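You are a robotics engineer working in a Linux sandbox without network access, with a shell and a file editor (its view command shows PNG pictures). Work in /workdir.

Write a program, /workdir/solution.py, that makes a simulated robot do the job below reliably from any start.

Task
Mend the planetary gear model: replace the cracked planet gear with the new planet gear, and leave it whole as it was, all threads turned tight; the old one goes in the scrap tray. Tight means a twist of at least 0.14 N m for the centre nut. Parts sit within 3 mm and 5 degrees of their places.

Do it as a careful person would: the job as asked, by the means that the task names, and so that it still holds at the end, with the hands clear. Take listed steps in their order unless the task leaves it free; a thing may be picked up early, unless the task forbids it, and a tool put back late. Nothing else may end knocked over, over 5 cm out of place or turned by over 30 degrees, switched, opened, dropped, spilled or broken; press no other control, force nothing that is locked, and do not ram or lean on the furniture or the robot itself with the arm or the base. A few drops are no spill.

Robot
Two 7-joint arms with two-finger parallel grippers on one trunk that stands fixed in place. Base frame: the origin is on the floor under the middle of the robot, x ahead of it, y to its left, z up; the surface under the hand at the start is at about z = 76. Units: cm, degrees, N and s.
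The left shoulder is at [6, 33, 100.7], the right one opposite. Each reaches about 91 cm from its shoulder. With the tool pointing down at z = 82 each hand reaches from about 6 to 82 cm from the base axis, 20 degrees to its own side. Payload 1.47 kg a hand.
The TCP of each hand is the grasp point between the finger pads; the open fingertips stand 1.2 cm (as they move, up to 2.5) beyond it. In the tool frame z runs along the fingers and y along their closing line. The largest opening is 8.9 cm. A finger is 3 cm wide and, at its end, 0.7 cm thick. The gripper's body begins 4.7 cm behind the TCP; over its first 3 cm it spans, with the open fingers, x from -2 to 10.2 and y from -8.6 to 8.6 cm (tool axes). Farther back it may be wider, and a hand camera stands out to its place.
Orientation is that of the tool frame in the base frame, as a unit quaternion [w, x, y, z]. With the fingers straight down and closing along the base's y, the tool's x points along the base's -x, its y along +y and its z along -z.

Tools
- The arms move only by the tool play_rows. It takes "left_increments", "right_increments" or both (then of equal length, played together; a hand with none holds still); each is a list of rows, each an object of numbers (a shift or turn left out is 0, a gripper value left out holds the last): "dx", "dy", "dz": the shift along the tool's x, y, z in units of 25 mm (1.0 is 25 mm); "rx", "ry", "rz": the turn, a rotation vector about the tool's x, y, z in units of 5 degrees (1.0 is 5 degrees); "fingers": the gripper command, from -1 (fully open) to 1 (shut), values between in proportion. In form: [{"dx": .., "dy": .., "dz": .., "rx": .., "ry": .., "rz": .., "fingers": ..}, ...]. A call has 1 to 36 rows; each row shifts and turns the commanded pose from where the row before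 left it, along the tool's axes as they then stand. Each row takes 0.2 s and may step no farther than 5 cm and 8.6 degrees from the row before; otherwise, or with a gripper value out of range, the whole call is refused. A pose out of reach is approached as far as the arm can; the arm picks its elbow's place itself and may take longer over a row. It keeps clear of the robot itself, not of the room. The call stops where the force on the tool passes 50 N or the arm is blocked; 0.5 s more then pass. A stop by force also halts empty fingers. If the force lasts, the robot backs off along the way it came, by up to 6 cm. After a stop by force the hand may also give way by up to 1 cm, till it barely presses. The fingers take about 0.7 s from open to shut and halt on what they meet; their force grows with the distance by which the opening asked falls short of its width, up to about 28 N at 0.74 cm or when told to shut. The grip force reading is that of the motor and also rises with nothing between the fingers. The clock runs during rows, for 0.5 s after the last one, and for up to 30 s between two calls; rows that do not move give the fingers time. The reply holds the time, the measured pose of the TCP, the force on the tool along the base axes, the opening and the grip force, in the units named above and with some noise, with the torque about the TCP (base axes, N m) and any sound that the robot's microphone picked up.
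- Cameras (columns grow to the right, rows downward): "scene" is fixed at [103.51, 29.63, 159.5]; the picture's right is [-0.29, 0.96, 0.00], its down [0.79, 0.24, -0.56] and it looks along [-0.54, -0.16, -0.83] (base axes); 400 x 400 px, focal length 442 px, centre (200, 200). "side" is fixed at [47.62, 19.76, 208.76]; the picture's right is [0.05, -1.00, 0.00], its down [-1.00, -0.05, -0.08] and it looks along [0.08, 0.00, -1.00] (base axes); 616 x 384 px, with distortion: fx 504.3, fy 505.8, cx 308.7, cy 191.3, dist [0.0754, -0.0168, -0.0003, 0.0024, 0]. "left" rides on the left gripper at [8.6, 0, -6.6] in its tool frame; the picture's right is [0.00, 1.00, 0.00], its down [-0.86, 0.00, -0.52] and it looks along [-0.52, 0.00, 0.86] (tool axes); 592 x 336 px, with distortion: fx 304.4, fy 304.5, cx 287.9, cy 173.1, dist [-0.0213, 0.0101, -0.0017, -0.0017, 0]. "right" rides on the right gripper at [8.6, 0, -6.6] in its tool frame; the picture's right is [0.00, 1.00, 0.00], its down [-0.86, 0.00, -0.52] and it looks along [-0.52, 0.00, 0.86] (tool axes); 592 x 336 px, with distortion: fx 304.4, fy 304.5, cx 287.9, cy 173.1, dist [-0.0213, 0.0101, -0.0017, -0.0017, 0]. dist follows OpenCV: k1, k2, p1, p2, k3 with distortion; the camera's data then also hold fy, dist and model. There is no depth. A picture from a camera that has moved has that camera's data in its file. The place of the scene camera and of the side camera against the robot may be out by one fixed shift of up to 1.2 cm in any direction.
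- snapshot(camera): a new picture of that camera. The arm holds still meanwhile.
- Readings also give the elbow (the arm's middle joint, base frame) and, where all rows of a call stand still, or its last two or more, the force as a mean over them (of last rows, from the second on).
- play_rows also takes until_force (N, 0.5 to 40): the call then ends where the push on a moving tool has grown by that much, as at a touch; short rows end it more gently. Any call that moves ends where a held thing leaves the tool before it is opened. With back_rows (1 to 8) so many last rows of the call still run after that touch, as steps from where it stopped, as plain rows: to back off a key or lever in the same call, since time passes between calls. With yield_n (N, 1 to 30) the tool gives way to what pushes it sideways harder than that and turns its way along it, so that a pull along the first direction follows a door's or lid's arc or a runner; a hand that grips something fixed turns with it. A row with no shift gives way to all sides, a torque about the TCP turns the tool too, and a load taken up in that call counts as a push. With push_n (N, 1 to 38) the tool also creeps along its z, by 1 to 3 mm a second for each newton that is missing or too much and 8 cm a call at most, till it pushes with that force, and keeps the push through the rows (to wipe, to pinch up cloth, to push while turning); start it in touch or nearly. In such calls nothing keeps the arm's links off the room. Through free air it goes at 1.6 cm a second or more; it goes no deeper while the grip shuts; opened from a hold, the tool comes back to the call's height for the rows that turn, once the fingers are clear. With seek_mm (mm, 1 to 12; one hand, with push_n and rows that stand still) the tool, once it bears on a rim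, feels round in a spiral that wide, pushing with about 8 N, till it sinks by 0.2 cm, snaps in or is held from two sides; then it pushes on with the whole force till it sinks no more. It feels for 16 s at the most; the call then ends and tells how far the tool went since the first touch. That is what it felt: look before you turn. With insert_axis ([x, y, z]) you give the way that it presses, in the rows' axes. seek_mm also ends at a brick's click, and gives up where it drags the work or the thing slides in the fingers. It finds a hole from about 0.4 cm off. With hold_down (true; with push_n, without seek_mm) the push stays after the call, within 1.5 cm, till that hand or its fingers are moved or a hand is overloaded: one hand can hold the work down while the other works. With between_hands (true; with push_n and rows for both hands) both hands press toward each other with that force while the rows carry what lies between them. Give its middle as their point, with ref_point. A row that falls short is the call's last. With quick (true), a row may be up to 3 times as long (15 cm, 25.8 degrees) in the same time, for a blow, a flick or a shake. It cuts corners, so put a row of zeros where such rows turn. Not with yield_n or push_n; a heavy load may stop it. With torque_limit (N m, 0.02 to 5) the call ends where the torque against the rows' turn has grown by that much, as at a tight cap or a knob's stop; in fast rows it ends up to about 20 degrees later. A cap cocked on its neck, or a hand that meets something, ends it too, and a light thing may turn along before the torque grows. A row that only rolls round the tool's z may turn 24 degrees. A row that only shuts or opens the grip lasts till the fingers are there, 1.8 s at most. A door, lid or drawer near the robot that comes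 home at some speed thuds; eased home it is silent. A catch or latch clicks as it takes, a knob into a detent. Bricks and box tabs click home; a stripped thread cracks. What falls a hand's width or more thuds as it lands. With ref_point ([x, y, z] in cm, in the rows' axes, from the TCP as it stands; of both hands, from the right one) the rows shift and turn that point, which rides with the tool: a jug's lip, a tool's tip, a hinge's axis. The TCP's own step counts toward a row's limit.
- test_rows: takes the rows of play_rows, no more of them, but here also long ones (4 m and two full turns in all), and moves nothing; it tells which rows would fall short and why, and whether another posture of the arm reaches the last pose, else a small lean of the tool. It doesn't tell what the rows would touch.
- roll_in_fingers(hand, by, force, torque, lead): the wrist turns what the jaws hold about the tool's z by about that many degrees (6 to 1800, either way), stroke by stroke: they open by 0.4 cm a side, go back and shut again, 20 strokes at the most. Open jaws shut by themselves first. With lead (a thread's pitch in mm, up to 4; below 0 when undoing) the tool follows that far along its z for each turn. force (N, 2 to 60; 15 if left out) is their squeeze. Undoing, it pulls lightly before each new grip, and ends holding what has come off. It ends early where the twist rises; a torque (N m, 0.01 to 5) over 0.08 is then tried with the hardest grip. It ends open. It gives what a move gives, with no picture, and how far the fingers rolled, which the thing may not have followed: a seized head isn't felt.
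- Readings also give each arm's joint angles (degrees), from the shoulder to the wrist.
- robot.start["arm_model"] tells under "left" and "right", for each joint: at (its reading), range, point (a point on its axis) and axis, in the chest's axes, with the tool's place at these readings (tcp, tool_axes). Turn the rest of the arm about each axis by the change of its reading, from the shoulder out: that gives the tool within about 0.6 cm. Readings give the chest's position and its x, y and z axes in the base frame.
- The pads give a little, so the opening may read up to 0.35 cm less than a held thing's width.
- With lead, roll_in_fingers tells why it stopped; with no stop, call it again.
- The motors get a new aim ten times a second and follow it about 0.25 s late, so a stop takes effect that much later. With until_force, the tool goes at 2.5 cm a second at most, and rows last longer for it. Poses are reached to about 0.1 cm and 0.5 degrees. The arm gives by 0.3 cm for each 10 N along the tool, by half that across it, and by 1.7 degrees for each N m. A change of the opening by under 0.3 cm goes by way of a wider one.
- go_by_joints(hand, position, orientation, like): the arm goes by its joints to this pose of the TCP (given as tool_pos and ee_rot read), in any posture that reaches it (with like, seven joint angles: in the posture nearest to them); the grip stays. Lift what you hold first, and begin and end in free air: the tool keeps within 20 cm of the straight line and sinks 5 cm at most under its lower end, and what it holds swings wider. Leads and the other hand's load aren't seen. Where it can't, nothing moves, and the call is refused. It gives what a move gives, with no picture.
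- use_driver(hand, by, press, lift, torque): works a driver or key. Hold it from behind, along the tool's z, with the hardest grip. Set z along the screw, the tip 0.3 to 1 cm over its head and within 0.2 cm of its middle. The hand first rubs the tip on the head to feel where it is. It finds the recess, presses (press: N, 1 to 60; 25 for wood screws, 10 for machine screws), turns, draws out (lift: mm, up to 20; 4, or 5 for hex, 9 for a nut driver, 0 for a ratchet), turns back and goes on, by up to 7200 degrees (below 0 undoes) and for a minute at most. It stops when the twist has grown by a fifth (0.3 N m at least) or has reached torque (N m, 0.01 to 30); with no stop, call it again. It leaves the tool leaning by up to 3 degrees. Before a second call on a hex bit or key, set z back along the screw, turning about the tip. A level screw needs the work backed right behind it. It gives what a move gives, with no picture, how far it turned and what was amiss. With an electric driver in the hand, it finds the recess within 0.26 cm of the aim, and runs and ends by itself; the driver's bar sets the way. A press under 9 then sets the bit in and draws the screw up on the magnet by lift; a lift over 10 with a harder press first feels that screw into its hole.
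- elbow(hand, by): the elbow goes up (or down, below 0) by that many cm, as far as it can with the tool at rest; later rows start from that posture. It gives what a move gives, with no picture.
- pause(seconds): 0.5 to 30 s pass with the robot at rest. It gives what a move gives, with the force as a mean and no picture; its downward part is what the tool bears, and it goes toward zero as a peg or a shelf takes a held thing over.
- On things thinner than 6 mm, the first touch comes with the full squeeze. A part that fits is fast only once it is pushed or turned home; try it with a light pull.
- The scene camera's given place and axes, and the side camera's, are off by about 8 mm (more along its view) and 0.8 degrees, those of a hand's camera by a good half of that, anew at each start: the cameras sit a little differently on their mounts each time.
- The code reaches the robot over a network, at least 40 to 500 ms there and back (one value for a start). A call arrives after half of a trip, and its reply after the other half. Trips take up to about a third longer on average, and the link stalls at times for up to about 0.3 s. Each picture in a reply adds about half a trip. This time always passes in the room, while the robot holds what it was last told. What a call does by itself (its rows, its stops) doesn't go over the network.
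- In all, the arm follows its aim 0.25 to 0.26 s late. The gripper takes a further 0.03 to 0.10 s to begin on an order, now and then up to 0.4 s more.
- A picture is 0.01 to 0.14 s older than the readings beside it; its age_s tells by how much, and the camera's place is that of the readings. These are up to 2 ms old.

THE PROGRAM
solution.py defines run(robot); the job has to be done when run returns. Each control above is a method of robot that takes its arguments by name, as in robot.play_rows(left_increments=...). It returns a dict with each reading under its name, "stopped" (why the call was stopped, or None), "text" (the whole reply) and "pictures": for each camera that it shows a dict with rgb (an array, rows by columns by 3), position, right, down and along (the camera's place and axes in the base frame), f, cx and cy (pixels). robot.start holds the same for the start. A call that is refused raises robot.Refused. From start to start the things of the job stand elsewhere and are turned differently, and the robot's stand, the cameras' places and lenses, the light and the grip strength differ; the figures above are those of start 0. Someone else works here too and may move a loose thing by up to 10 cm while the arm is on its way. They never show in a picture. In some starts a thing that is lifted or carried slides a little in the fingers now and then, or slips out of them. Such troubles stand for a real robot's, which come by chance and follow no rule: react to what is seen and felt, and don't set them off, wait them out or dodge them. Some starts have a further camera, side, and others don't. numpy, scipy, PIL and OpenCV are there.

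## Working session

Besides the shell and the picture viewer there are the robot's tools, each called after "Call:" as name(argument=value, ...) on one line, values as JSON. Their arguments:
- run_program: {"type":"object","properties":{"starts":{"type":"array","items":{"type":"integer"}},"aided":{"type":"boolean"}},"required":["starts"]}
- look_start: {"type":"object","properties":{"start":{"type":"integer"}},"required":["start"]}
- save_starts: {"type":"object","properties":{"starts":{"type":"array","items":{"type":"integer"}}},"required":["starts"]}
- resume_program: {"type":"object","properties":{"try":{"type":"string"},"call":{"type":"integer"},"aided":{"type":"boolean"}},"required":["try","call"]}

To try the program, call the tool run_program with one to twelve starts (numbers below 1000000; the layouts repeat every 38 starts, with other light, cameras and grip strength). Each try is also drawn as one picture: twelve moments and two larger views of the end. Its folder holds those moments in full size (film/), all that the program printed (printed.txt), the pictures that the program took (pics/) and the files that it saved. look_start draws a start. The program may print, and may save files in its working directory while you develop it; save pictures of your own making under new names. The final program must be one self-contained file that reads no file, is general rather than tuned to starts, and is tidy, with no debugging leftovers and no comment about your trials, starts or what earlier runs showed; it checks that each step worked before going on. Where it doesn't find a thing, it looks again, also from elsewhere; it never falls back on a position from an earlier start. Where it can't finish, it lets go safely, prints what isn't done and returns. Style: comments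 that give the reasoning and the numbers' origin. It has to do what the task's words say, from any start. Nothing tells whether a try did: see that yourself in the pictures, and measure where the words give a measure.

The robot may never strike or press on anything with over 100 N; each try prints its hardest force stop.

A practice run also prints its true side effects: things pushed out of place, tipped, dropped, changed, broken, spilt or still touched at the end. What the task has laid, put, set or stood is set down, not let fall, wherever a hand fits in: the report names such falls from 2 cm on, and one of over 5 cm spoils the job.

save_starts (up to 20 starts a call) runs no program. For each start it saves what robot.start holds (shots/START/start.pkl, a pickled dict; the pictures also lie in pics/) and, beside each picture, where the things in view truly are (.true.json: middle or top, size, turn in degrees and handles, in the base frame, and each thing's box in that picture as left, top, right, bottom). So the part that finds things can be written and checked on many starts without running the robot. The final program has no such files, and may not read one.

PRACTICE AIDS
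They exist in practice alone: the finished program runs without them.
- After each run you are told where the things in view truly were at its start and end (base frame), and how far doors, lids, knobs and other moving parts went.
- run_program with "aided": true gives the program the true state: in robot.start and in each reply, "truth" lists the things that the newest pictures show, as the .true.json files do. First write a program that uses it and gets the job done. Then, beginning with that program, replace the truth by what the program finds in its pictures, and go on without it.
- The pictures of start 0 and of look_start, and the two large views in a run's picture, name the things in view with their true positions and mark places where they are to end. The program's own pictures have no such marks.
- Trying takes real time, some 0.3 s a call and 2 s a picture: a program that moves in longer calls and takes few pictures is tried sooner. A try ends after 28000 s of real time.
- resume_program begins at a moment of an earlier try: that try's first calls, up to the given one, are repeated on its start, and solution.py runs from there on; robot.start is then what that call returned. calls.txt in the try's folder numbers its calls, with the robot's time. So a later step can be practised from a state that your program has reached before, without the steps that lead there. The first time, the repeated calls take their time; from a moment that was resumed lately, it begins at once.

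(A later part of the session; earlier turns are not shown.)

```bash
cd /workdir; cat > sm.sh <<'E'
#!/bin/bash
# sm.sh run-prefix [grep -E pattern]: compact summary of each run dir
for d in runs/$1*; do echo "## $d"; sed 's/  */ /g; s/\[ /[/g; s/ \]/]/g' $d/log.txt | grep -E "${2:-stage|MISHAP|STOP|twist|slide|END|pull}" | awk '/twist/{printf "%s ",$3; t=1; next}{if(t)print ""; t=0; print}' | cut -c1-${3:-130}; done
E
chmod +x sm.sh; ./sm.sh 022
```

```text
## runs/022_start0
 pull False
 pull False
 pull False
 pull True
 slide px 1.65 share 0.64 w 1.89
MISHAP putting the new planet gear on the new planet gear has slid in the fingers
 slide px 1.29 share 0.71 w 1.9
 stage new planet gear 0 [0 0 0] short -0.0 off(tool) [0.03 0.01] F [0.3 0.4 0.]
 stage new planet gear 1 [0 0 0] short 0.09 off(tool) [0. -0.04] F [-0.7 0.8 -1.3]
 slide px 0.41 share 0.82 w 5.95
 stage spider 0 [0 0 0] short -0.01 off(tool) [0.07 0.01] F [0.2 -0.2 0.3]
 stage spider 1 [0 0 0] short 0.15 off(tool) [-0.03 -0.03] F [-0.1 -0.4 -2.3]
 slide px 0.78 share 0.79 w 2.43
 stage sun crank 0 [0 0 0] short 0.11 off(tool) [-0.01 0.] F [-0.5 0.7 0.3]
 stage sun crank 1 [0 0 0] short 0.13 off(tool) [0.06 -0.02] F [0.8 0.2 -2.4]
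 slide px 0.91 share 0.66 w 2.16
 stage crank collar 0 [0 0 0] short 0.13 off(tool) [0.06 0.03] F [3.1 -1.2 -2.2]
 slide px 0.95 share 0.7 w 2.61
 stage centre nut 0 [0 0 0] short 0.09 off(tool) [0.02 -0.01] F [0. -1.1 -1.4]
 pull False
 STOP 881.9 stopped in row 22 (left hand): the torque grew by the amount asked; the commanded pose is now the measured one [] [61.
0.097 0.137 0.177 0.212 0.202 0.202 0.202 0.202 0.192 0.152 0.142 0.157 0.312 
END t 934.9 cpu 131 pictures 64
## runs/022_start1
 pull False
 pull False
 pull False
 pull True
MISHAP putting the new planet gear on the new planet gear needs another grip
 slide px 0.54 share 0.79 w 1.88
 stage new planet gear 0 [0 0 0] short -0.02 off(tool) [0.01 0.07] F [-0.5 0.5 0.2]
 stage new planet gear 1 [0 0 0] short 0.07 off(tool) [0.04 0.05] F [0.1 0.7 -2.6]
 slide px 0.59 share 0.79 w 5.91
 stage spider 0 [0 0 0] short 0.05 off(tool) [0.09 0.04] F [-1.5 -1.3 -1.]
 stage spider 1 [0 0 0] short 0.12 off(tool) [-0.03 -0.07] F [-1.4 0.4 -3.5]
 slide px 0.33 share 0.79 w 2.48
 stage sun crank 0 [0 0 0] short -0.03 off(tool) [-0.01 -0.] F [-0.1 -0.5 0.]
 stage sun crank 1 [0 0 0] short 0.11 off(tool) [-0.01 -0.01] F [-0.4 -0.2 -2.4]
 slide px 0.24 share 0.89 w 2.2
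 stage crank collar 0 [0 0 0] short 0.1 off(tool) [-0.01 -0.01] F [-0.7 2.1 -3.]
 slide px 0.34 share 0.74 w 2.59
 stage centre nut 0 [0 0 0] short 0.12 off(tool) [-0.01 -0.01] F [0.1 -0.1 -2.4]
 pull False
 STOP 981.6 stopped in row 21 (left hand): the torque grew by the amount asked; the commanded pose is now the measured one [] [71.
0.091 0.076 0.091 0.096 0.096 0.126 0.196 0.141 0.166 0.181 0.151 0.181 0.206 0.126 0.266 
END t 1047.4 cpu 131 pictures 63
## runs/022_start6
 pull False
 pull False
 pull False
 pull True
MISHAP taking the sun crank off the sun crank has left the fingers
 STOP 366.6 stopped in row 3 (left hand): the held thing left the tool; the commanded pose is now the measured one [] [54.32 27.15
 slide px 0.71 share 0.8 w 1.88
 stage new planet gear 0 [0 0 0] short -0.01 off(tool) [-0.08 0.05] F [1.4 -0.4 -0.5]
 stage new planet gear 1 [0 0 0] short 0.12 off(tool) [-0.05 0.06] F [0.9 0.3 -1.5]
 slide px 0.48 share 0.78 w 5.95
 stage spider 0 [0 0 0] short 0.12 off(tool) [0.06 0.1] F [-0.5 0.1 0.3]
 stage spider 1 [0 0 0] short 0.14 off(tool) [0. 0.05] F [-0.1 0.1 -0.8]
 slide px 0.61 share 0.8 w 2.42
 stage sun crank 0 [0 0 0] short 0.13 off(tool) [0.01 0.05] F [-0.2 0.6 0.1]
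 stage sun crank 1 [0 0 0] short 0.1 off(tool) [0.02 0.04] F [0.3 -0.1 -2.1]
 slide px 0.18 share 0.88 w 2.22
 stage crank collar 0 [0 0 0] short 0.13 off(tool) [-0.04 0.04] F [1.1 -1.1 -0.5]
 slide px 0.31 share 0.9 w 2.59
 stage centre nut 0 [0 0 0] short 0.09 off(tool) [0. 0.03] F [3. -1. -2.]
 pull False
 STOP 870.4 stopped in row 22 (left hand): the torque grew by the amount asked; the commanded pose is now the measured one [] [71.
0.146 0.161 0.176 0.141 0.161 0.196 0.196 0.191 0.148 0.181 0.211 0.238 
END t 920.4 cpu 129 pictures 61
```

```bash
cd /workdir && ls && wc -l dev/*.py
```

```text
aided.py
body.py
build.py
dev
dev_bak1
ed.py
lg.sh
lib.py
looks.py
mont.py
pics
probe_head.py
runs
shots
sm.sh
sol_019_dev.py
solution.py
start0
summ.py
summ.txt
summ2.py
  164 dev/a1_arm.py
  291 dev/a2_scene.py
  499 dev/a3_job.py
   33 dev/devtools.py
   35 dev/geo1.py
   22 dev/geo2.py
   30 dev/geo3.py
   13 dev/head.py
   20 dev/lab.py
   20 dev/probe_cam.py
   51 dev/probe_nut.py
   50 dev/probe_nut2.py
   42 dev/probe_press.py
   19 dev/t_search.py
   57 dev/util.py
  363 dev/v1_core.py
  140 dev/v2_parts.py
  123 dev/v3_find.py
 1972 total
```

```bash
cd /workdir && cat dev/head.py dev/v1_core.py dev/v2_parts.py
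```

```text
"""Replace the cracked planet gear of the planetary gear model.

The left hand does the job and its camera does all the looking. Every thing is
found by matching a solid model of it with the edges in a picture. Lengths are
in cm and angles in degrees. The sizes of the parts were measured on the model.
"""
from dataclasses import dataclass

import cv2
import numpy as np
from scipy.spatial.transform import Rotation

NOMINAL_TABLE = 76.0  # as the task gives it; the survey measures it
# ---------------------------------------------------------------------------
# Small geometry helpers
# ---------------------------------------------------------------------------

def rot_z(deg):
    c, s = np.cos(np.radians(deg)), np.sin(np.radians(deg))
    return np.array([[c, -s, 0.0], [s, c, 0.0], [0.0, 0.0, 1.0]])


def rot_vec(deg):
    return Rotation.from_rotvec(deg, degrees=True).as_matrix()


def unit(deg):
    return rot_z(deg)[:, 0]


def wrap(angle, period=360.0):
    return (angle + period / 2) % period - period / 2


def bearing(v):
    return float(np.degrees(np.arctan2(v[1], v[0])))


def at_height(p, z):
    return np.array([p[0], p[1], z], float)


def flat_distance(a, b):
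    return float(np.hypot(a[0] - b[0], a[1] - b[1]))


# ---------------------------------------------------------------------------
# Solid models: every part is a few upright prisms
# ---------------------------------------------------------------------------

def circle(radius, x=0.0, y=0.0, corners=48):
    a = np.linspace(0, 2 * np.pi, corners, endpoint=False)
    return np.c_[x + radius * np.cos(a), y + radius * np.sin(a)]


def box(x0, x1, y0, y1):
    return np.array([[x0, y0], [x1, y0], [x1, y1], [x0, y1]], float)


def rounded_box(x, y, radius):
    corner = circle(radius, corners=24)
    return corner + np.sign(turned(corner, 1)) * [x - radius, y - radius]


def turned(outline, deg):
    return outline @ rot_z(deg)[:2, :2].T


def star(count, profile):
    """Outline of `count` teeth, one on +x; profile: (radius, half width), root first."""
    half = np.array(profile, float)
    tooth = np.vstack([half * [1, -1], half[::-1]])
    return np.vstack([turned(tooth, 360 * k / count) for k in range(count)])


class Shape:
    """A union of prisms (outline, bottom, top) less holes of the same form.

    Marks (outline, height) are changes of colour on a level face.
    Keeps a voxel grid, to tell what the part hides, and sample points along
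    its outlines, which are matched with the edges in a picture.
    """
    VOXEL = 0.05

    def __init__(self, prisms, holes=(), marks=(), spacing=0.12):
        corners = np.vstack([outline for outline, _, _ in prisms])
        self.low = np.append(corners.min(0), min(p[1] for p in prisms)) - 0.2
        self.high = np.append(corners.max(0), max(p[2] for p in prisms)) + 0.2
        self.middle = (self.low + self.high) / 2
        self.radius = float(np.linalg.norm(corners, axis=1).max())
        self.height = float(max(p[2] for p in prisms))
        self.grid = np.zeros(np.ceil((self.high - self.low) / self.VOXEL).astype(int), bool)
        for group, filled in ((prisms, True), (holes, False)):
            for outline, z0, z1 in group:
                mask = np.zeros(self.grid.shape[:2], np.uint8)
                cells = ((outline - self.low[:2]) / self.VOXEL - 0.5)[:, ::-1]
                cv2.fillPoly(mask, [np.round(cells * 16).astype(np.int32)], 1, shift=4)
                if filled:
                    mask = cv2.erode(mask, np.ones((3, 3), np.uint8))
                k0, k1 = np.round((np.array([z0, z1]) - self.low[2]) / self.VOXEL).astype(int)
                self.grid[mask > 0, max(k0, 0):k1] = filled
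        top_cell = self.grid.shape[2] - self.grid[:, :, ::-1].argmax(2)
        self.tops = np.where(self.grid.any(2), self.low[2] + top_cell * self.VOXEL, -np.inf)
        self.cloud = self.low + (4 * np.argwhere(self.grid[::4, ::4, ::4]) + 0.5) * self.VOXEL
        self.walls = [self._wall(*p, spacing, 1) for p in prisms]
        self.walls += [self._wall(*p, spacing, -1) for p in holes]
        self.marks = [self._wall(outline, z, z, spacing, 1) for outline, z in marks]

    @staticmethod
    def _wall(outline, z0, z1, spacing, side):
        closed = np.vstack([outline, outline[:1]])
        length = np.r_[0, np.cumsum(np.linalg.norm(np.diff(closed, axis=0), axis=1))]
        count = max(24, int(length[-1] / spacing))
        s = (np.arange(count) + 0.5) * length[-1] / count
        xy = np.c_[np.interp(s, length, closed[:, 0]), np.interp(s, length, closed[:, 1])]
        along = np.diff(closed, axis=0)[np.searchsorted(length, s) - 1]
        along = np.c_[along / np.linalg.norm(along, axis=1)[:, None], np.zeros(count)]
        return xy, along, side * np.cross(along, [0, 0, 1]), z0, z1

    def _cells(self, points):
        cells = np.floor((points - self.low) / self.VOXEL).astype(int)
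        return tuple(np.moveaxis(np.clip(cells, 0, np.array(self.grid.shape) - 1), -1, 0))

    def contains(self, points):
        return self.grid[self._cells(points)]

    def top_over(self, points):
        """Height of the part's top over or under each point; minus infinity beside it."""
        return self.tops[self._cells(points)[:2]]

    def hides(self, points, eye):
        """Whether the part lies between each point and the eye (part frame)."""
        rays = eye - points
        rays /= np.linalg.norm(rays, axis=1)[:, None]
        safe = np.where(np.abs(rays) < 1e-6, 1e-6, rays)
        ends = np.stack([(self.low - points) / safe, (self.high - points) / safe])
        enter = np.maximum(ends.min(0).max(1), 0.1)
        leave = np.minimum(ends.max(0).min(1), np.linalg.norm(eye - points, axis=1))
        hidden = np.zeros(len(points), bool)
        crossing = leave > enter
        if crossing.any():
            steps = int(np.clip((leave - enter).max() / 0.1, 2, 60))
            t = np.linspace(enter[crossing], leave[crossing], steps).T[..., None]
            hidden[crossing] = self.contains(
                points[crossing, None] + t * rays[crossing, None]).any(1)
        return hidden

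    def edges(self, eye):
        """Points, tangents and kinds of the edges that may show from `eye` (part frame).

        Kind 0 is a silhouette, kind 1 a crease between two faces in view.
        """
        points, tangents, kinds = [], [], []
        for xy, along, outward, z0, z1 in self.walls:
            facing = ((eye[:2] - xy) * outward[:, :2]).sum(1) > 0
            for z, up in ((z0, -1), (z1, 1)):
                rim = np.c_[xy, np.full(len(xy), z)]
                face_seen = (eye[2] - z) * up > 0
                # A rim is no edge where another prism carries the face on, or has cut it off.
                keep = ((facing | face_seen)
                        & ~self.contains(rim + 0.07 * outward - [0, 0, 0.07 * up])
                        & self.contains(rim - 0.12 * outward - [0, 0, 0.07 * up]))
                joined = self.contains(rim + 0.1 * outward + [0, 0, 0.07 * up])
                points.append(rim[keep])
                tangents.append(along[keep])
                kinds.append(((facing & face_seen) | joined)[keep])
            heights = np.arange(z0 + 0.12, z1 - 0.1, 0.15)
            for i in np.flatnonzero(facing != np.roll(facing, 1)):
                if along[i] @ along[i - 1] > 0.9:
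                    line = np.c_[np.tile((xy[i] + xy[i - 1]) / 2, (len(heights), 1)), heights]
                    line = line[~self.contains(line + 0.1 * outward[i])
                                & self.contains(line - 0.12 * outward[i])]
                    points.append(line)
                    tangents.append(np.tile([0, 0, 1.0], (len(line), 1)))
                    kinds.append(np.zeros(len(line), bool))
        for xy, along, _, z, _ in self.marks:
            points.append(np.c_[xy, np.full(len(xy), z)])
            tangents.append(along)
            kinds.append(np.zeros(len(xy), bool))
        return np.vstack(points), np.vstack(tangents), np.concatenate(kinds)


class Body:
    """A shape at a pose; without a shape, just a frame."""

    def __init__(self, shape, p, R):
        self.shape, self.p = shape, np.array(p, float)
        self.R = rot_z(R) if np.isscalar(R) else R

    @property
    def yaw(self):
        return bearing(self.R[:, 0])

    @property
    def tilt(self):
        return float(np.degrees(np.arccos(np.clip(self.R[2, 2], -1, 1))))

    def to_base(self, points):
        return np.asarray(points) @ self.R.T + self.p

    def to_local(self, points):
        return (np.asarray(points) - self.p) @ self.R

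    def seen_from(self, frame):
        return Body(self.shape, frame.to_local(self.p), frame.R.T @ self.R)

    def carried_by(self, frame):
        return Body(self.shape, frame.to_base(self.p), frame.R @ self.R)

    def moved(self, change):
        """Shifted by change[:3] and turned about its origin by the rotation vector change[3:]."""
        return Body(self.shape, self.p + change[:3], rot_vec(change[3:]) @ self.R)

    def top_over(self, points):
        return self.p[2] + self.shape.top_over(self.to_local(points))

    def hides(self, points, eye):
        return self.shape.hides(self.to_local(points), self.to_local(eye))


# ---------------------------------------------------------------------------
# Pictures and edge fitting
# ---------------------------------------------------------------------------

def camera_pose(picture):
    axes = np.array([picture["right"], picture["down"], picture["along"]], float).T
    return Body(None, picture["position"], Rotation.from_matrix(axes).as_matrix())


class View:
    """A picture with its camera; `mount` corrects the given camera pose (cm, degrees)."""

    def __init__(self, picture, camera, mount):
        self.rgb = np.ascontiguousarray(picture["rgb"][..., :3], np.float32)
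        self.smooth = cv2.GaussianBlur(self.rgb, (0, 0), 0.7)
        self.size = np.array(self.rgb.shape[1::-1])
        self.focal = np.array([picture["f"], picture.get("fy", picture["f"])], float)
        self.centre = np.array([picture["cx"], picture["cy"]], float)
        self.dist = np.array(picture.get("dist", np.zeros(5)), float)
        self.camera, self.tool, self.in_hand = camera, None, []
        self.set_mount(mount)

    def set_mount(self, mount):
        self.p, self.R = self.camera.to_base(mount[:3]), self.camera.R @ rot_vec(mount[3:])

    def project(self, points):
        local = (np.asarray(points) - self.p) @ self.R
        depth = np.maximum(local[..., 2], 1e-3)
        x, y = np.clip(local[..., 0] / depth, -2, 2), np.clip(local[..., 1] / depth, -2, 2)
        k1, k2, p1, p2, k3 = self.dist
        r2 = x * x + y * y
        gain = 1 + r2 * (k1 + r2 * (k2 + r2 * k3))
        return np.stack([x * gain + 2 * p1 * x * y + p2 * (r2 + 2 * x * x),
                         y * gain + p1 * (r2 + 2 * y * y) + 2 * p2 * x * y],
                        -1) * self.focal + self.centre

    def on_plane(self, pixels, z):
        """Where the pixels' rays meet the level plane at height z."""
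        pixels = np.asarray(pixels, float)
        matrix = np.array([[self.focal[0], 0, self.centre[0]],
                           [0, self.focal[1], self.centre[1]], [0, 0, 1]])
        xy = cv2.undistortPoints(pixels.reshape(-1, 1, 2), matrix, self.dist).reshape(-1, 2)
        rays = np.c_[xy, np.ones(len(xy))] @ self.R.T
        reach = (z - self.p[2]) / np.minimum(rays[:, 2], -1e-3)
        return (self.p + rays * reach[:, None]).reshape(*pixels.shape[:-1], 3)

    def in_frame(self, pixels, margin=3):
        return ((pixels > margin) & (pixels < self.size - 1 - margin)).all(-1)

    def sample(self, image, pixels):
        """Bilinear values of `image` at an array (a, b, 2) of pixels."""
        pixels = pixels.astype(np.float32)
        return cv2.remap(image, pixels[..., 0], pixels[..., 1], cv2.INTER_LINEAR,
                         borderMode=cv2.BORDER_REPLICATE)

    def likeness(self, hue):
        """For each pixel, 0 to 1: whether it has this hue, or with None, whether it is pale."""
        total = self.smooth.sum(2)
        # The brightest third is grey table, which gives the colour of the light.
        white = np.median(self.smooth[total >= np.percentile(total, 67)], axis=0)
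        r, g, b = np.moveaxis(self.smooth / white, 2, 0)
        chroma = (r - (g + b) / 2 + 0.866j * (g - b)) / (r + g + b + 0.15)
        if hue is None:
            return (np.clip((0.3 - np.abs(chroma)) / 0.1, 0, 1) * (r + g + b > 0.8)).astype(np.float32)
        near = np.abs(wrap(np.degrees(np.angle(chroma)) - hue)) < 30
        return (np.clip((np.abs(chroma) - 0.07) / 0.1, 0, 1) * near).astype(np.float32)

    def from_above(self, image, centre, radius, cell):
        """The image laid on the level plane through `centre`: grid points, values, what is seen."""
        steps = np.arange(-round(radius / cell), round(radius / cell) + 1) * cell
        grid = np.stack(np.meshgrid(steps, steps, [0.0], indexing="ij"), -1)[:, :, 0] + centre
        pixels = self.project(grid)
        return grid, self.sample(image, pixels), self.in_frame(pixels)

    def visible_edges(self, body, others):
        """The body's edge points (its own frame) in view, their normals in the picture, kinds."""
        local, tangents, kinds = body.shape.edges(body.to_local(self.p))
        points = body.to_base(local)
        pixels = self.project(points)
        step = self.project(points + 0.05 * tangents @ body.R.T) - pixels
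        keep = self.in_frame(pixels) & (np.linalg.norm(step, axis=1) > 0.1)
        for other in [body, *others, *self.in_hand]:
            keep[keep] = ~other.hides(points[keep], self.p)
        normals = np.c_[step[keep, 1], -step[keep, 0]]
        return local[keep], normals / np.linalg.norm(normals, axis=1)[:, None], kinds[keep]

    def nearest_edges(self, pixels, normals, reach):
        """Offset (px) and contrast of the best edge within `reach` along each normal."""
        offsets = np.arange(-reach - 1.5, reach + 1.6, 0.5)
        line = pixels[:, None] + offsets[:, None] * normals[:, None]
        side = 0.7 * np.c_[-normals[:, 1], normals[:, 0]][:, None]
        colours = sum(self.sample(self.smooth, line + k * side) for k in (-1, 0, 1)) / 3
        slope = np.linalg.norm(colours[:, 4:] - colours[:, :-4], axis=2) / 2
        before, here, after = slope[:, :-2], slope[:, 1:-1], slope[:, 2:]
        offsets = offsets[3:-3]
        peaks = (here >= before) & (here > after)
        score = peaks * np.sqrt(here) * np.exp(-0.5 * (offsets / reach) ** 2)
        best = np.arange(len(pixels)), score.argmax(1)
        curve = np.minimum((before - 2 * here + after)[best], -1e-6)
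        shift = np.clip(0.25 * (before - after)[best] / curve, -0.25, 0.25)
        return offsets[best[1]] + shift, here[best] * peaks[best]


def fit_edges(views, scene, start, sigma, reaches=(4, 2.5, 2, 1.5)):
    """Fit parameters so that the bodies' edges lie on the pictures' edges.

    scene(x, view) gives the bodies to fit and those that only hide things.
    `sigma` says how far each parameter may be from `start`. Returns the
    parameters and, for each fitted body, the share of its silhouette found.
    """
    start, sigma = np.array(start, float), np.array(sigma, float)
    x = start.copy()
    for reach in reaches:
        matches = []
        for view in views:
            fitted, hiding = scene(x, view)
            matches.append([])
            for body in fitted:
                others = [b for b in fitted if b is not body] + hiding
                local, normals, creases = view.visible_edges(body, others)
                if len(local) == 0:
                    matches[-1].append((local, normals, np.zeros(0), np.zeros(0), creases))
                    continue
                pixels = view.project(body.to_base(local))
                offset, contrast = view.nearest_edges(pixels, normals, reach)
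                # Creases are rounded and catch highlights, so they count for less.
                weight = np.clip((contrast - 2) / 12, 0, 1) * np.where(creases, 0.3, 1)
                matches[-1].append((local, normals, (pixels * normals).sum(1) + offset,
                                    weight, creases))

        def misses(x):
            return [[(view.project(body.to_base(m[0])) * m[1]).sum(1) - m[2]
                     for body, m in zip(scene(x, view)[0], found)]
                    for view, found in zip(views, matches)]

        def flat(nested):
            return np.concatenate([item for group in nested for item in group])

        weights = flat([[m[3] for m in found] for found in matches])
        miss = flat(misses(x))
        jacobian = np.array([(flat(misses(x + 1e-3 * e)) - miss) / 1e-3
                             for e in np.eye(len(x))]).T
        step = np.zeros(len(x))
        for _ in range(6):
            # Neighbouring samples err together, hence the 0.25; Cauchy weights drop outliers.
            w = 0.25 * weights / (1 + ((miss + jacobian @ step) / (0.3 * reach)) ** 2)
            step = -np.linalg.solve((jacobian.T * w) @ jacobian + np.diag(sigma ** -2),
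                                    (jacobian.T * w) @ miss + (x - start) / sigma ** 2)
        x = x + step
    final = misses(x)
    shares = []
    for k in range(len(final[0])):
        hits = np.concatenate([((np.abs(f[k]) < 1.0) & (m[k][3] > 0.1))[~m[k][4]]
                               for f, m in zip(final, matches)])
        shares.append(hits.sum() / max(len(hits), 15))
    return x, shares


# ---------------------------------------------------------------------------
# The things of the job. A shape's origin is on its axis, at its underside;
# the parts that never leave the board have theirs on the table.
# ---------------------------------------------------------------------------

PIN_RADIUS = 3.375  # module 0.25 cm, (12 sun teeth + 15 planet teeth) / 2
PINS = [PIN_RADIUS * unit(120 * k)[:2] for k in range(3)]
BOARD_TOP, PLANET_SEAT, RING_TOP, PIN_TOP, HEXAGON_TOP, POST_TOP = 2.1, 2.9, 3.85, 6.5, 7.75, 10.1
RING_RADIUS = 6.4
TRAY_FLOOR = 0.4

BOARD = Shape([(box(-10, 10, -9.6, 8.0), 0, BOARD_TOP)], spacing=0.4)
POST = Shape([(circle(0.39), HEXAGON_TOP, POST_TOP - 0.05)])
CARRIER = Shape([(circle(4.5, corners=96), 2.6, 2.72)]
                + [(circle(0.37, *xy), 2.72, PIN_TOP - 0.08) for xy in PINS])
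SUN = Shape([(star(12, [(1.18, 0.2), (1.5, 0.16), (1.72, 0.06)]), PLANET_SEAT, 3.8),
             (circle(0.9), 3.8, 6.55), (circle(0.82, corners=6), 6.55, HEXAGON_TOP)])
GEAR = Shape([(star(15, [(1.56, 0.21), (1.85, 0.17), (2.1, 0.06)]), 0.05, 0.9),
              (circle(1.57), 0.9, 1.0), (circle(0.95), 1.0, 2.3)],
             [(circle(0.41), 0, 2.3)], spacing=0.08)
FINGER = Shape([(box(-1.6, 1.6, -0.05, 0.85), -0.1, 2.0), (box(-1.6, 1.6, -0.05, 1.6), 2.0, 5.0),
                (box(-1.9, 1.9, 0.3, 4.5), 4.2, 8.0)], spacing=1)


@dataclass(eq=False)
class Thing:
    name: str
    shape: Shape
    hue: object  # degrees on the colour wheel; None for a pale thing
    period: float  # the turn after which it looks the same
    face: float  # height of its most telling outline


@dataclass(eq=False)
class Part(Thing):
    seat: float  # height of its underside in the model
    entries: tuple  # heights at which it has to slip over or between something
    width: float  # between the pads
    tip: float = 0.2  # the fingertips stay this far over its underside
    grip_period: float = 15.0  # the hand's yaw is the part's plus a multiple of this
    grip_yaw: float = 0.0  # ... plus this
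    off_centre: float = 0.0  # shift of the grip along the closing line
    room: float = 4.0  # radius around its middle that it takes up with the open fingers


def lobes():
    a = np.linspace(0, 2 * np.pi, 96, endpoint=False)
    return (1.355 + 0.095 * np.cos(6 * a))[:, None] * np.c_[np.cos(a), np.sin(a)]


RING = Thing("gear model", Shape(
    [(circle(RING_RADIUS, corners=120), BOARD_TOP, RING_TOP)]
    + [(circle(0.78, *(6.9 * unit(45 + 90 * k)[:2])), BOARD_TOP, 2.5) for k in range(4)],
    [(star(42, [(5.03, 0.31), (5.55, 0.12)]), 0, RING_TOP)]), 230, 180, RING_TOP)
TRAY = Thing("scrap tray", Shape(
    [(rounded_box(5.92, 4.92, 0.7), 2.8, 3.0), (rounded_box(5.7, 4.7, 0.6), 0, 2.8)],
    [(rounded_box(5.62, 4.62, 0.45), TRAY_FLOOR, 3.0)], spacing=0.25), 5, 180, 3.0)
NUT = Part("centre nut", Shape(
    [(lobes(), 0, 1.4)], [(circle(0.42), 0, 1.4)], [(circle(0.66), 1.4)], spacing=0.08),
    230, 60, 1.4, seat=8.9, entries=(POST_TOP,), width=2.6, grip_period=60)
COLLAR = Part("crank collar", Shape(
    [(circle(1.1), 0, 1.0)], [(circle(0.47), 0, 1.0)], spacing=0.08),
    145, 15, 1.0, seat=7.78, entries=(POST_TOP,), width=2.2)
# The crank is held by its hub, with the arm running out between the fingers.
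CRANK = Part("sun crank", Shape(
    [(circle(1.23), 0, 1.2), (box(0.9, 5.0, -0.7, 0.7), 0, 0.8), (circle(0.8, 5.0), 0, 3.4)],
    [(circle(0.9, corners=6), 0, 1.2)], spacing=0.1),
    5, 360, 0.9, seat=6.57, entries=(POST_TOP, HEXAGON_TOP), width=2.46, grip_period=180,
    room=5.2)
# One pad bears on the end of a spider arm and the other between the two other arms.
SPIDER = Part("spider", Shape(
    [(circle(1.5), 0, 1.0)] + [(circle(0.95, *xy), 0, 1.0) for xy in PINS]
    + [(turned(box(1.2, 2.8, -0.65, 0.65), 120 * k), 0, 1.0) for k in range(3)],
    [(circle(0.95), 0, 1.0)] + [(circle(0.48, *xy), 0, 1.0) for xy in PINS], spacing=0.1),
    None, 120, 1.0, seat=5.2, entries=(HEXAGON_TOP, PIN_TOP + 0.05), width=5.94,
    grip_period=60, grip_yaw=30, off_centre=1.34, room=6.3)
OLD_GEAR, NEW_GEAR = (
    Part(name, GEAR, hue, 24, 0.9, seat=PLANET_SEAT, entries=(PIN_TOP, RING_TOP + 0.05),
         width=1.88, tip=1.25)
    for name, hue in (("cracked planet gear", None), ("new planet gear", 15)))


def fingertip(width):
    """How far the fingertips stand beyond the TCP; they swing out as the hand closes."""
    return float(np.interp(width, [3, 4, 5, 7, 8.9], [2.5, 2.41, 2.3, 1.88, 1.25]))


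def finger_bodies(p, R, width):
    return [Body(FINGER, p + R @ [0, side * width / 2, fingertip(width)],
                 R @ np.diag([-side, side, -1.0])) for side in (1, -1)]


class Model:
    """The board with what is mounted on it.

    The state is x, y of the post, the table's height, the board's yaw, and against
    the board the angles of the carrier (its pin 0 bears the cracked gear), the
    planets, the sun with its crank, and the nut. The ring has 42 = 3 x 14 teeth and
    the sun 12 = 3 x 4, so the teeth of all three planets stand parallel.
    """
    CARRIER, PLANETS, SUN, NUT = 4, 5, 6, 7
    # What one degree of the carrier does to the rest: 1 - 42/15 and 1 + 42/12.
    TRAIN = np.array([0, 0, 0, 0, 1, -1.8, 4.5, 0])

    def __init__(self):
        self.state = np.array([0, 0, NOMINAL_TABLE, 0, 0, 0, 0, 0], float)
        self.mounted = []

    @property
    def axis(self):
        return self.state[:3].copy()

    @property
    def table(self):
        return self.state[2]

    def planet(self, pin, state):
        return Body(GEAR, state[:3] + PIN_RADIUS * unit(state[3] + state[self.CARRIER] + 120 * pin)
                    + [0, 0, PLANET_SEAT], state[3] + state[self.PLANETS])

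    def seat(self, part, state=None):
        state = self.state if state is None else state
        if part.shape is GEAR:
            return self.planet(0, state)
        angle = {SPIDER: self.CARRIER, CRANK: self.SUN}.get(part, self.NUT)
        return Body(part.shape, state[:3] + [0, 0, part.seat], state[3] + state[angle])

    def frame(self, state):
        return [Body(RING.shape, state[:3], state[3]), Body(BOARD, state[:3], state[3])]

    def bodies(self, state=None, without=None):
        """Ring, board, two planets, sun, carrier, post, and then the mounted parts."""
        state = self.state if state is None else state
        return (self.frame(state) + [self.planet(1, state), self.planet(2, state),
                                     Body(SUN, state[:3], state[3] + state[self.SUN]),
                                     Body(CARRIER, state[:3], state[3] + state[self.CARRIER]),
                                     Body(POST, state[:3], 0)]
                + [self.seat(part, state) for part in self.mounted if part is not without])
```

```bash
cd /workdir && cat dev/v3_find.py dev/a1_arm.py
```

```text
# ---------------------------------------------------------------------------
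# Finding things in a picture
# ---------------------------------------------------------------------------

def edge_score(view, bodies, hiding=()):
    """Mean strength, 0 to 1, of the picture's edges right under the bodies' outlines."""
    strengths = []
    for body in bodies:
        local, normals, creases = view.visible_edges(body, hiding)
        if (~creases).any():
            offset, contrast = view.nearest_edges(
                view.project(body.to_base(local[~creases])), normals[~creases], 2)
            strengths.extend(contrast / (contrast + 8) * np.exp(-0.5 * offset ** 2))
    return sum(strengths) / max(len(strengths), 15)


def colour_share(view, body, hue, hiding=()):
    """The share of the body's visible top that has this hue."""
    steps = np.linspace(-body.shape.radius, body.shape.radius, 31)
    local = np.stack(np.meshgrid(steps, steps, [0.0]), -1).reshape(-1, 3)
    local[:, 2] = body.shape.top_over(local)
    points = body.to_base(local[np.isfinite(local[:, 2])])
    points = points[view.in_frame(view.project(points))]
    for other in [*hiding, *view.in_hand]:
        points = points[~other.hides(points, view.p)]
    if len(points) < 10:
        return 0.0
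    return float(view.sample(view.likeness(hue), view.project(points)[None]).mean())


def fit_body(view, guess, sigma, hiding=(), reaches=(5, 3, 2, 1.5)):
    """The body near `guess` that fits the picture, and the share of its outline that is there."""
    change, shares = fit_edges([view], lambda x, _: ([guess.moved(x)], list(hiding)),
                               np.zeros(6), sigma, reaches)
    return guess.moved(change), shares[0]


def likely_poses(view, thing, centre, radius, count=4):
    """Upright poses on the level through `centre` at which outline and colour match best."""
    cell = max(0.1, radius / 200, thing.shape.radius / 30)
    half = int((thing.shape.radius + 0.8) / cell)
    level = centre + [0, 0, thing.face]
    grid, top, seen = view.from_above(view.smooth, level, radius + half * cell, cell)
    colour = view.from_above(view.likeness(thing.hue), level, radius + half * cell, cell)[1]
    slope = cv2.Sobel(top, cv2.CV_32F, 0, 1) + 1j * cv2.Sobel(top, cv2.CV_32F, 1, 0)
    # Squared, an edge's direction no longer depends on which of its sides is the brighter.
    field = (slope ** 2).sum(2) / ((np.abs(slope) ** 2).sum(2) + 40.0 ** 2) * seen
    image = cv2.GaussianBlur(np.dstack([field.real, field.imag, colour * seen]).astype(np.float32), (0, 0), 1)

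    rim, tangents, _ = thing.shape.edges(np.array([0, 0, 1e3]))
    on_face = np.abs(rim[:, 2] - thing.face) < 0.45
    rim, tangents = rim[on_face], tangents[on_face]
    patch = grid[:2 * half + 1, :2 * half + 1] - grid[half, half]
    turns = int(np.ceil(np.radians(thing.period) * thing.shape.radius / (2 * cell)))
    yaws = np.linspace(0, thing.period, turns, endpoint=False)
    scores = []
    for yaw in yaws:
        outline = np.zeros(patch.shape[:2], complex)
        cells = np.round(turned(rim[:, :2], yaw) / cell).astype(int) + half
        np.add.at(outline, tuple(cells.T), -(turned(tangents[:, :2], yaw) @ [1, 1j]) ** 2 / len(rim))
        inside = np.isfinite(thing.shape.top_over(patch @ rot_z(yaw)))
        fill = inside / inside.sum() - 0.5 * ~inside / (~inside).sum()
        template = np.dstack([outline.real, outline.imag, 0.6 * fill]).astype(np.float32)
        scores.append(cv2.matchTemplate(image, template, cv2.TM_CCORR))
    best, best_yaw = np.max(scores, 0), yaws[np.argmax(scores, 0)]
    grid = grid[half:-half, half:-half]
    poses = []
    for _ in range(count):
        peak = np.unravel_index(best.argmax(), best.shape)
        poses.append(Body(thing.shape, at_height(grid[peak], centre[2]), float(best_yaw[peak])))
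        best[np.linalg.norm(grid - grid[peak], axis=2) < thing.shape.radius] = -np.inf
    return poses


def disk(radius):
    return cv2.getStructuringElement(cv2.MORPH_ELLIPSE, (2 * radius + 1, 2 * radius + 1))


def grown(mask, cells):
    return cv2.dilate(mask.astype(np.uint8), disk(cells)) > 0


class TableMap:
    """A grid on the table; clutter is where no picture has shown bare table or a known thing."""
    CELL, RADIUS = 0.25, 45
    # One picture does not tell how high clutter is; it is taken to reach to the gripper's body.
    CLUTTER_HEIGHT = 7.0

    def __init__(self, centre):
        self.centre, self.grid, self.clutter = centre, None, True

    def update(self, view, known):
        self.grid, top, seen = view.from_above(view.smooth, self.centre, self.RADIUS, self.CELL)
        pale = view.from_above(view.likeness(None), self.centre, self.RADIUS, self.CELL)[1] > 0.9
        # Shadows are soft. The rims of things and of the table change by over 4 % in 0.25 cm.
        light = cv2.GaussianBlur(np.log(top + 10), (0, 0), 0.8)
        slope = np.hypot(cv2.Sobel(light, cv2.CV_32F, 1, 0), cv2.Sobel(light, cv2.CV_32F, 0, 1)).max(2) / 8
        plain = cv2.erode(((slope < 0.04) & pale & seen).astype(np.uint8), None)
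        # The table is the plain area that surrounds the board; the floor beyond its edge is not.
        labels = cv2.connectedComponents(plain, connectivity=4)[1]
        around = self.read(labels, np.array([self.centre + 14.5 * unit(angle) for angle in range(0, 360, 15)]))
        bare = np.isin(labels, around) & (labels > 0)

        def behind(bodies):
            return np.any([body.hides(self.grid.reshape(-1, 3), view.p) for body in bodies], 0).reshape(seen.shape)

        clear = ~grown(~grown(grown(bare, 2) | grown(behind(known), 4), 2), 2)
        hidden = grown(~seen, 2) | grown(behind(view.in_hand), 14)
        self.clutter = ~clear & (self.clutter | ~hidden)

    def read(self, layer, points):
        cells = np.round((points - self.grid[0, 0])[..., :2] / self.CELL).astype(int)
        return layer[tuple(np.moveaxis(np.clip(cells, 0, len(layer) - 1), -1, 0))]

    def relief(self, bodies):
        """The height over the table of whatever stands at each grid point."""
        tops = [body.top_over(self.grid) - self.grid[..., 2] for body in bodies]
        return np.max([self.CLUTTER_HEIGHT * self.clutter, *tops], 0).astype(np.float32)

    def distance_to(self, mask):
        return self.CELL * cv2.distanceTransform((~mask).astype(np.uint8), cv2.DIST_L2, 5)


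# ---------------------------------------------------------------------------
# One arm
# ---------------------------------------------------------------------------

class Mishap(Exception):
    """A move went otherwise than planned; its step is begun again."""


class Unfinished(Exception):
    """A step cannot be done."""


def tool_axes(yaw, lean=(0, 0)):
    """Fingers down, turned by yaw (0: camera towards the robot), tipped by a level rotation."""
    return rot_vec([lean[0], lean[1], 0]) @ rot_z(yaw) @ np.diag([-1.0, 1.0, -1.0])


def yaw_and_lean(R):
    axis = np.cross([0, 0, -1], R[:, 2])
    size = np.linalg.norm(axis)
    lean = axis[:2] * np.degrees(np.arctan2(size, -R[2, 2])) / max(size, 1e-9)
    return bearing(-(rot_vec([-lean[0], -lean[1], 0]) @ R)[:, 0]), lean


def lean_towards(direction, angle):
    """The lean that swings the fingertips out along this bearing."""
    return angle * unit(direction - 90)[:2]


class Arm:
    """Moves one hand. Its aim is a position, a lean and a yaw that counts whole turns."""
    # From the arm model: shoulder to wrist when stretched, and the wrist's place in the tool frame.
    STRETCH, WRIST_ASIDE, WRIST_BEHIND = 64.9, 7.6, 24.7
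    # The last joint goes to 175 degrees either way; the rest is margin.
    ROLL = 160

    def __init__(self, robot, hand):
        self.robot, self.hand, self.reply = robot, hand, robot.start
        self.side = 1 if hand == "left" else -1
        self.shoulder = np.add(robot.start["chest position"],
                               robot.start["arm_model"][hand]["point"][0])
        self.resync()

    def reading(self, name):
        return np.array(self.reply[f"{self.hand}_{name}"], float)

    @property
    def p(self):
        return self.reading("tool_pos")

    @property
    def R(self):
        return Rotation.from_quat(np.roll(self.reading("ee_rot"), -1)).as_matrix()

    @property
    def width(self):
        return float(self.reading("grip_width"))

    def azimuth(self, p):
        return bearing(np.subtract(p, self.shoulder))

    def middle_yaw(self, p):
        """The yaw at p with the last joint at zero: the camera is then on the far side."""
        return self.azimuth(p) + 180 * self.side

    def lean_to_reach(self, p):
        """The least outward lean that brings p into reach with 1 cm to spare, up to 40 degrees."""
        for angle in range(0, 40, 2):
            c, s = unit(angle)[:2]
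            rise = p[2] + self.WRIST_BEHIND * c - self.WRIST_ASIDE * s - self.shoulder[2]
            reach = np.sqrt(self.STRETCH ** 2 - rise ** 2) + self.WRIST_ASIDE * c + self.WRIST_BEHIND * s
            if reach - 1 >= flat_distance(p, self.shoulder):
                return angle
        return 40

    def resync(self):
        """Take the measured pose for the aim; the last joint tells which turn the yaw is in."""
        yaw, self.lean = yaw_and_lean(self.R)
        rough = self.middle_yaw(self.p) + self.side * self.reading("joint angles")[6]
        self.aim, self.yaw = self.p, rough + wrap(yaw - rough)

    def play(self, rows, **options):
        """Play the rows; False if they ended early."""
        for first in range(0, len(rows), 36):
            self.reply = self.robot.play_rows(
                **{f"{self.hand}_increments": rows[first:first + 36]}, **options)
            if self.reply["stopped"] or any("out of reach" in key for key in self.reply):
                dev_stop(self)  # dev
                return False
        return True

    def rows_to(self, p, yaw, lean, step, turn):
        angle = abs(yaw - self.yaw) + np.linalg.norm(lean - self.lean)
        count = int(np.ceil(max(np.linalg.norm(p - self.aim) / step, angle / turn, 1)))
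        rows, before = [], tool_axes(self.yaw, self.lean)
        for share in np.arange(1, count + 1) / count:
            after = tool_axes(self.yaw + share * (yaw - self.yaw),
                              self.lean + share * (lean - self.lean))
            shift = before.T @ (p - self.aim) / count / 2.5
            spin = Rotation.from_matrix(before.T @ after).as_rotvec(degrees=True) / 5
            rows.append(dict(zip(("dx", "dy", "dz", "rx", "ry", "rz"), map(float, [*shift, *spin]))))
            before = after
        return rows

    def move(self, p=None, yaw=None, lean=None, step=3.0, turn=8.0, rest=0, **options):
        """Go straight to the pose and stand for `rest` rows; False if stopped on the way."""
        p = self.aim if p is None else np.array(p, float)
        yaw = self.yaw if yaw is None else float(yaw)
        lean = self.lean if lean is None else np.array(lean, float)
        if self.play(self.rows_to(p, yaw, lean, step, turn) + [{}] * rest, **options):
            self.aim, self.yaw, self.lean = p, yaw, lean
            return True
        start, way = self.aim, p - self.aim
        self.resync()
        if "row's line" in self.reply["text"] and way.any():
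            # After a touch the robot's own aim stays on the line of the rows.
            self.aim = start + way * ((self.p - start) @ way) / (way @ way)
        return False

    def go(self, *pose, **options):
        if not self.move(*pose, **options):
            raise Mishap(f"the {self.hand} hand was stopped")

    def follow(self, poses):
        """Go through the poses (p, yaw, lean) without a halt."""
        rows = []
        for pose in poses:
            rows += self.rows_to(*pose, step=2.5, turn=8.0)
            self.aim, self.yaw, self.lean = pose
        if not self.play(rows):
            self.resync()
            raise Mishap(f"the {self.hand} hand was stopped")

    def settle(self):
        """Trim the command until the hand is within 0.025 cm of its aim; it sticks up to 0.15 off."""
        for _ in range(6):
            aim, miss = self.aim, self.aim - self.p
            if np.hypot(miss[0], miss[1]) < 0.025 and abs(miss[2]) < 0.08:
                break
            self.aim = aim - 0.7 * np.clip(miss, -0.2, 0.2)
            self.go(aim, rest=1)
        note("   settled", _, (self.p - self.aim).round(2))  # dev

    def open_to(self, width):
        self.play([{"fingers": float(np.clip(1 - 2 * width / 8.9, -1, 1))}])

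    def twist(self, readings):
        """Mean torque on the hand about the vertical; one reading is noisy by 0.025 N m."""
        values = []
        for _ in range(readings):
            self.play([{}, {}])
            values.append(self.reading("moment")[2])
        return float(np.mean(values))

    def unwind(self, p):
        """Go by the joints to the plain posture, with the elbow over the line to the hand."""
        turn = Rotation.from_matrix(tool_axes(self.middle_yaw(p)))
        self.reply = self.robot.go_by_joints(
            hand=self.hand, position=[float(v) for v in p],
            orientation=np.roll(turn.as_quat(), 1).tolist(),
            like=[-self.side * self.azimuth(p), 0, 0, 100, 0, 90, 0])
        self.resync()
```

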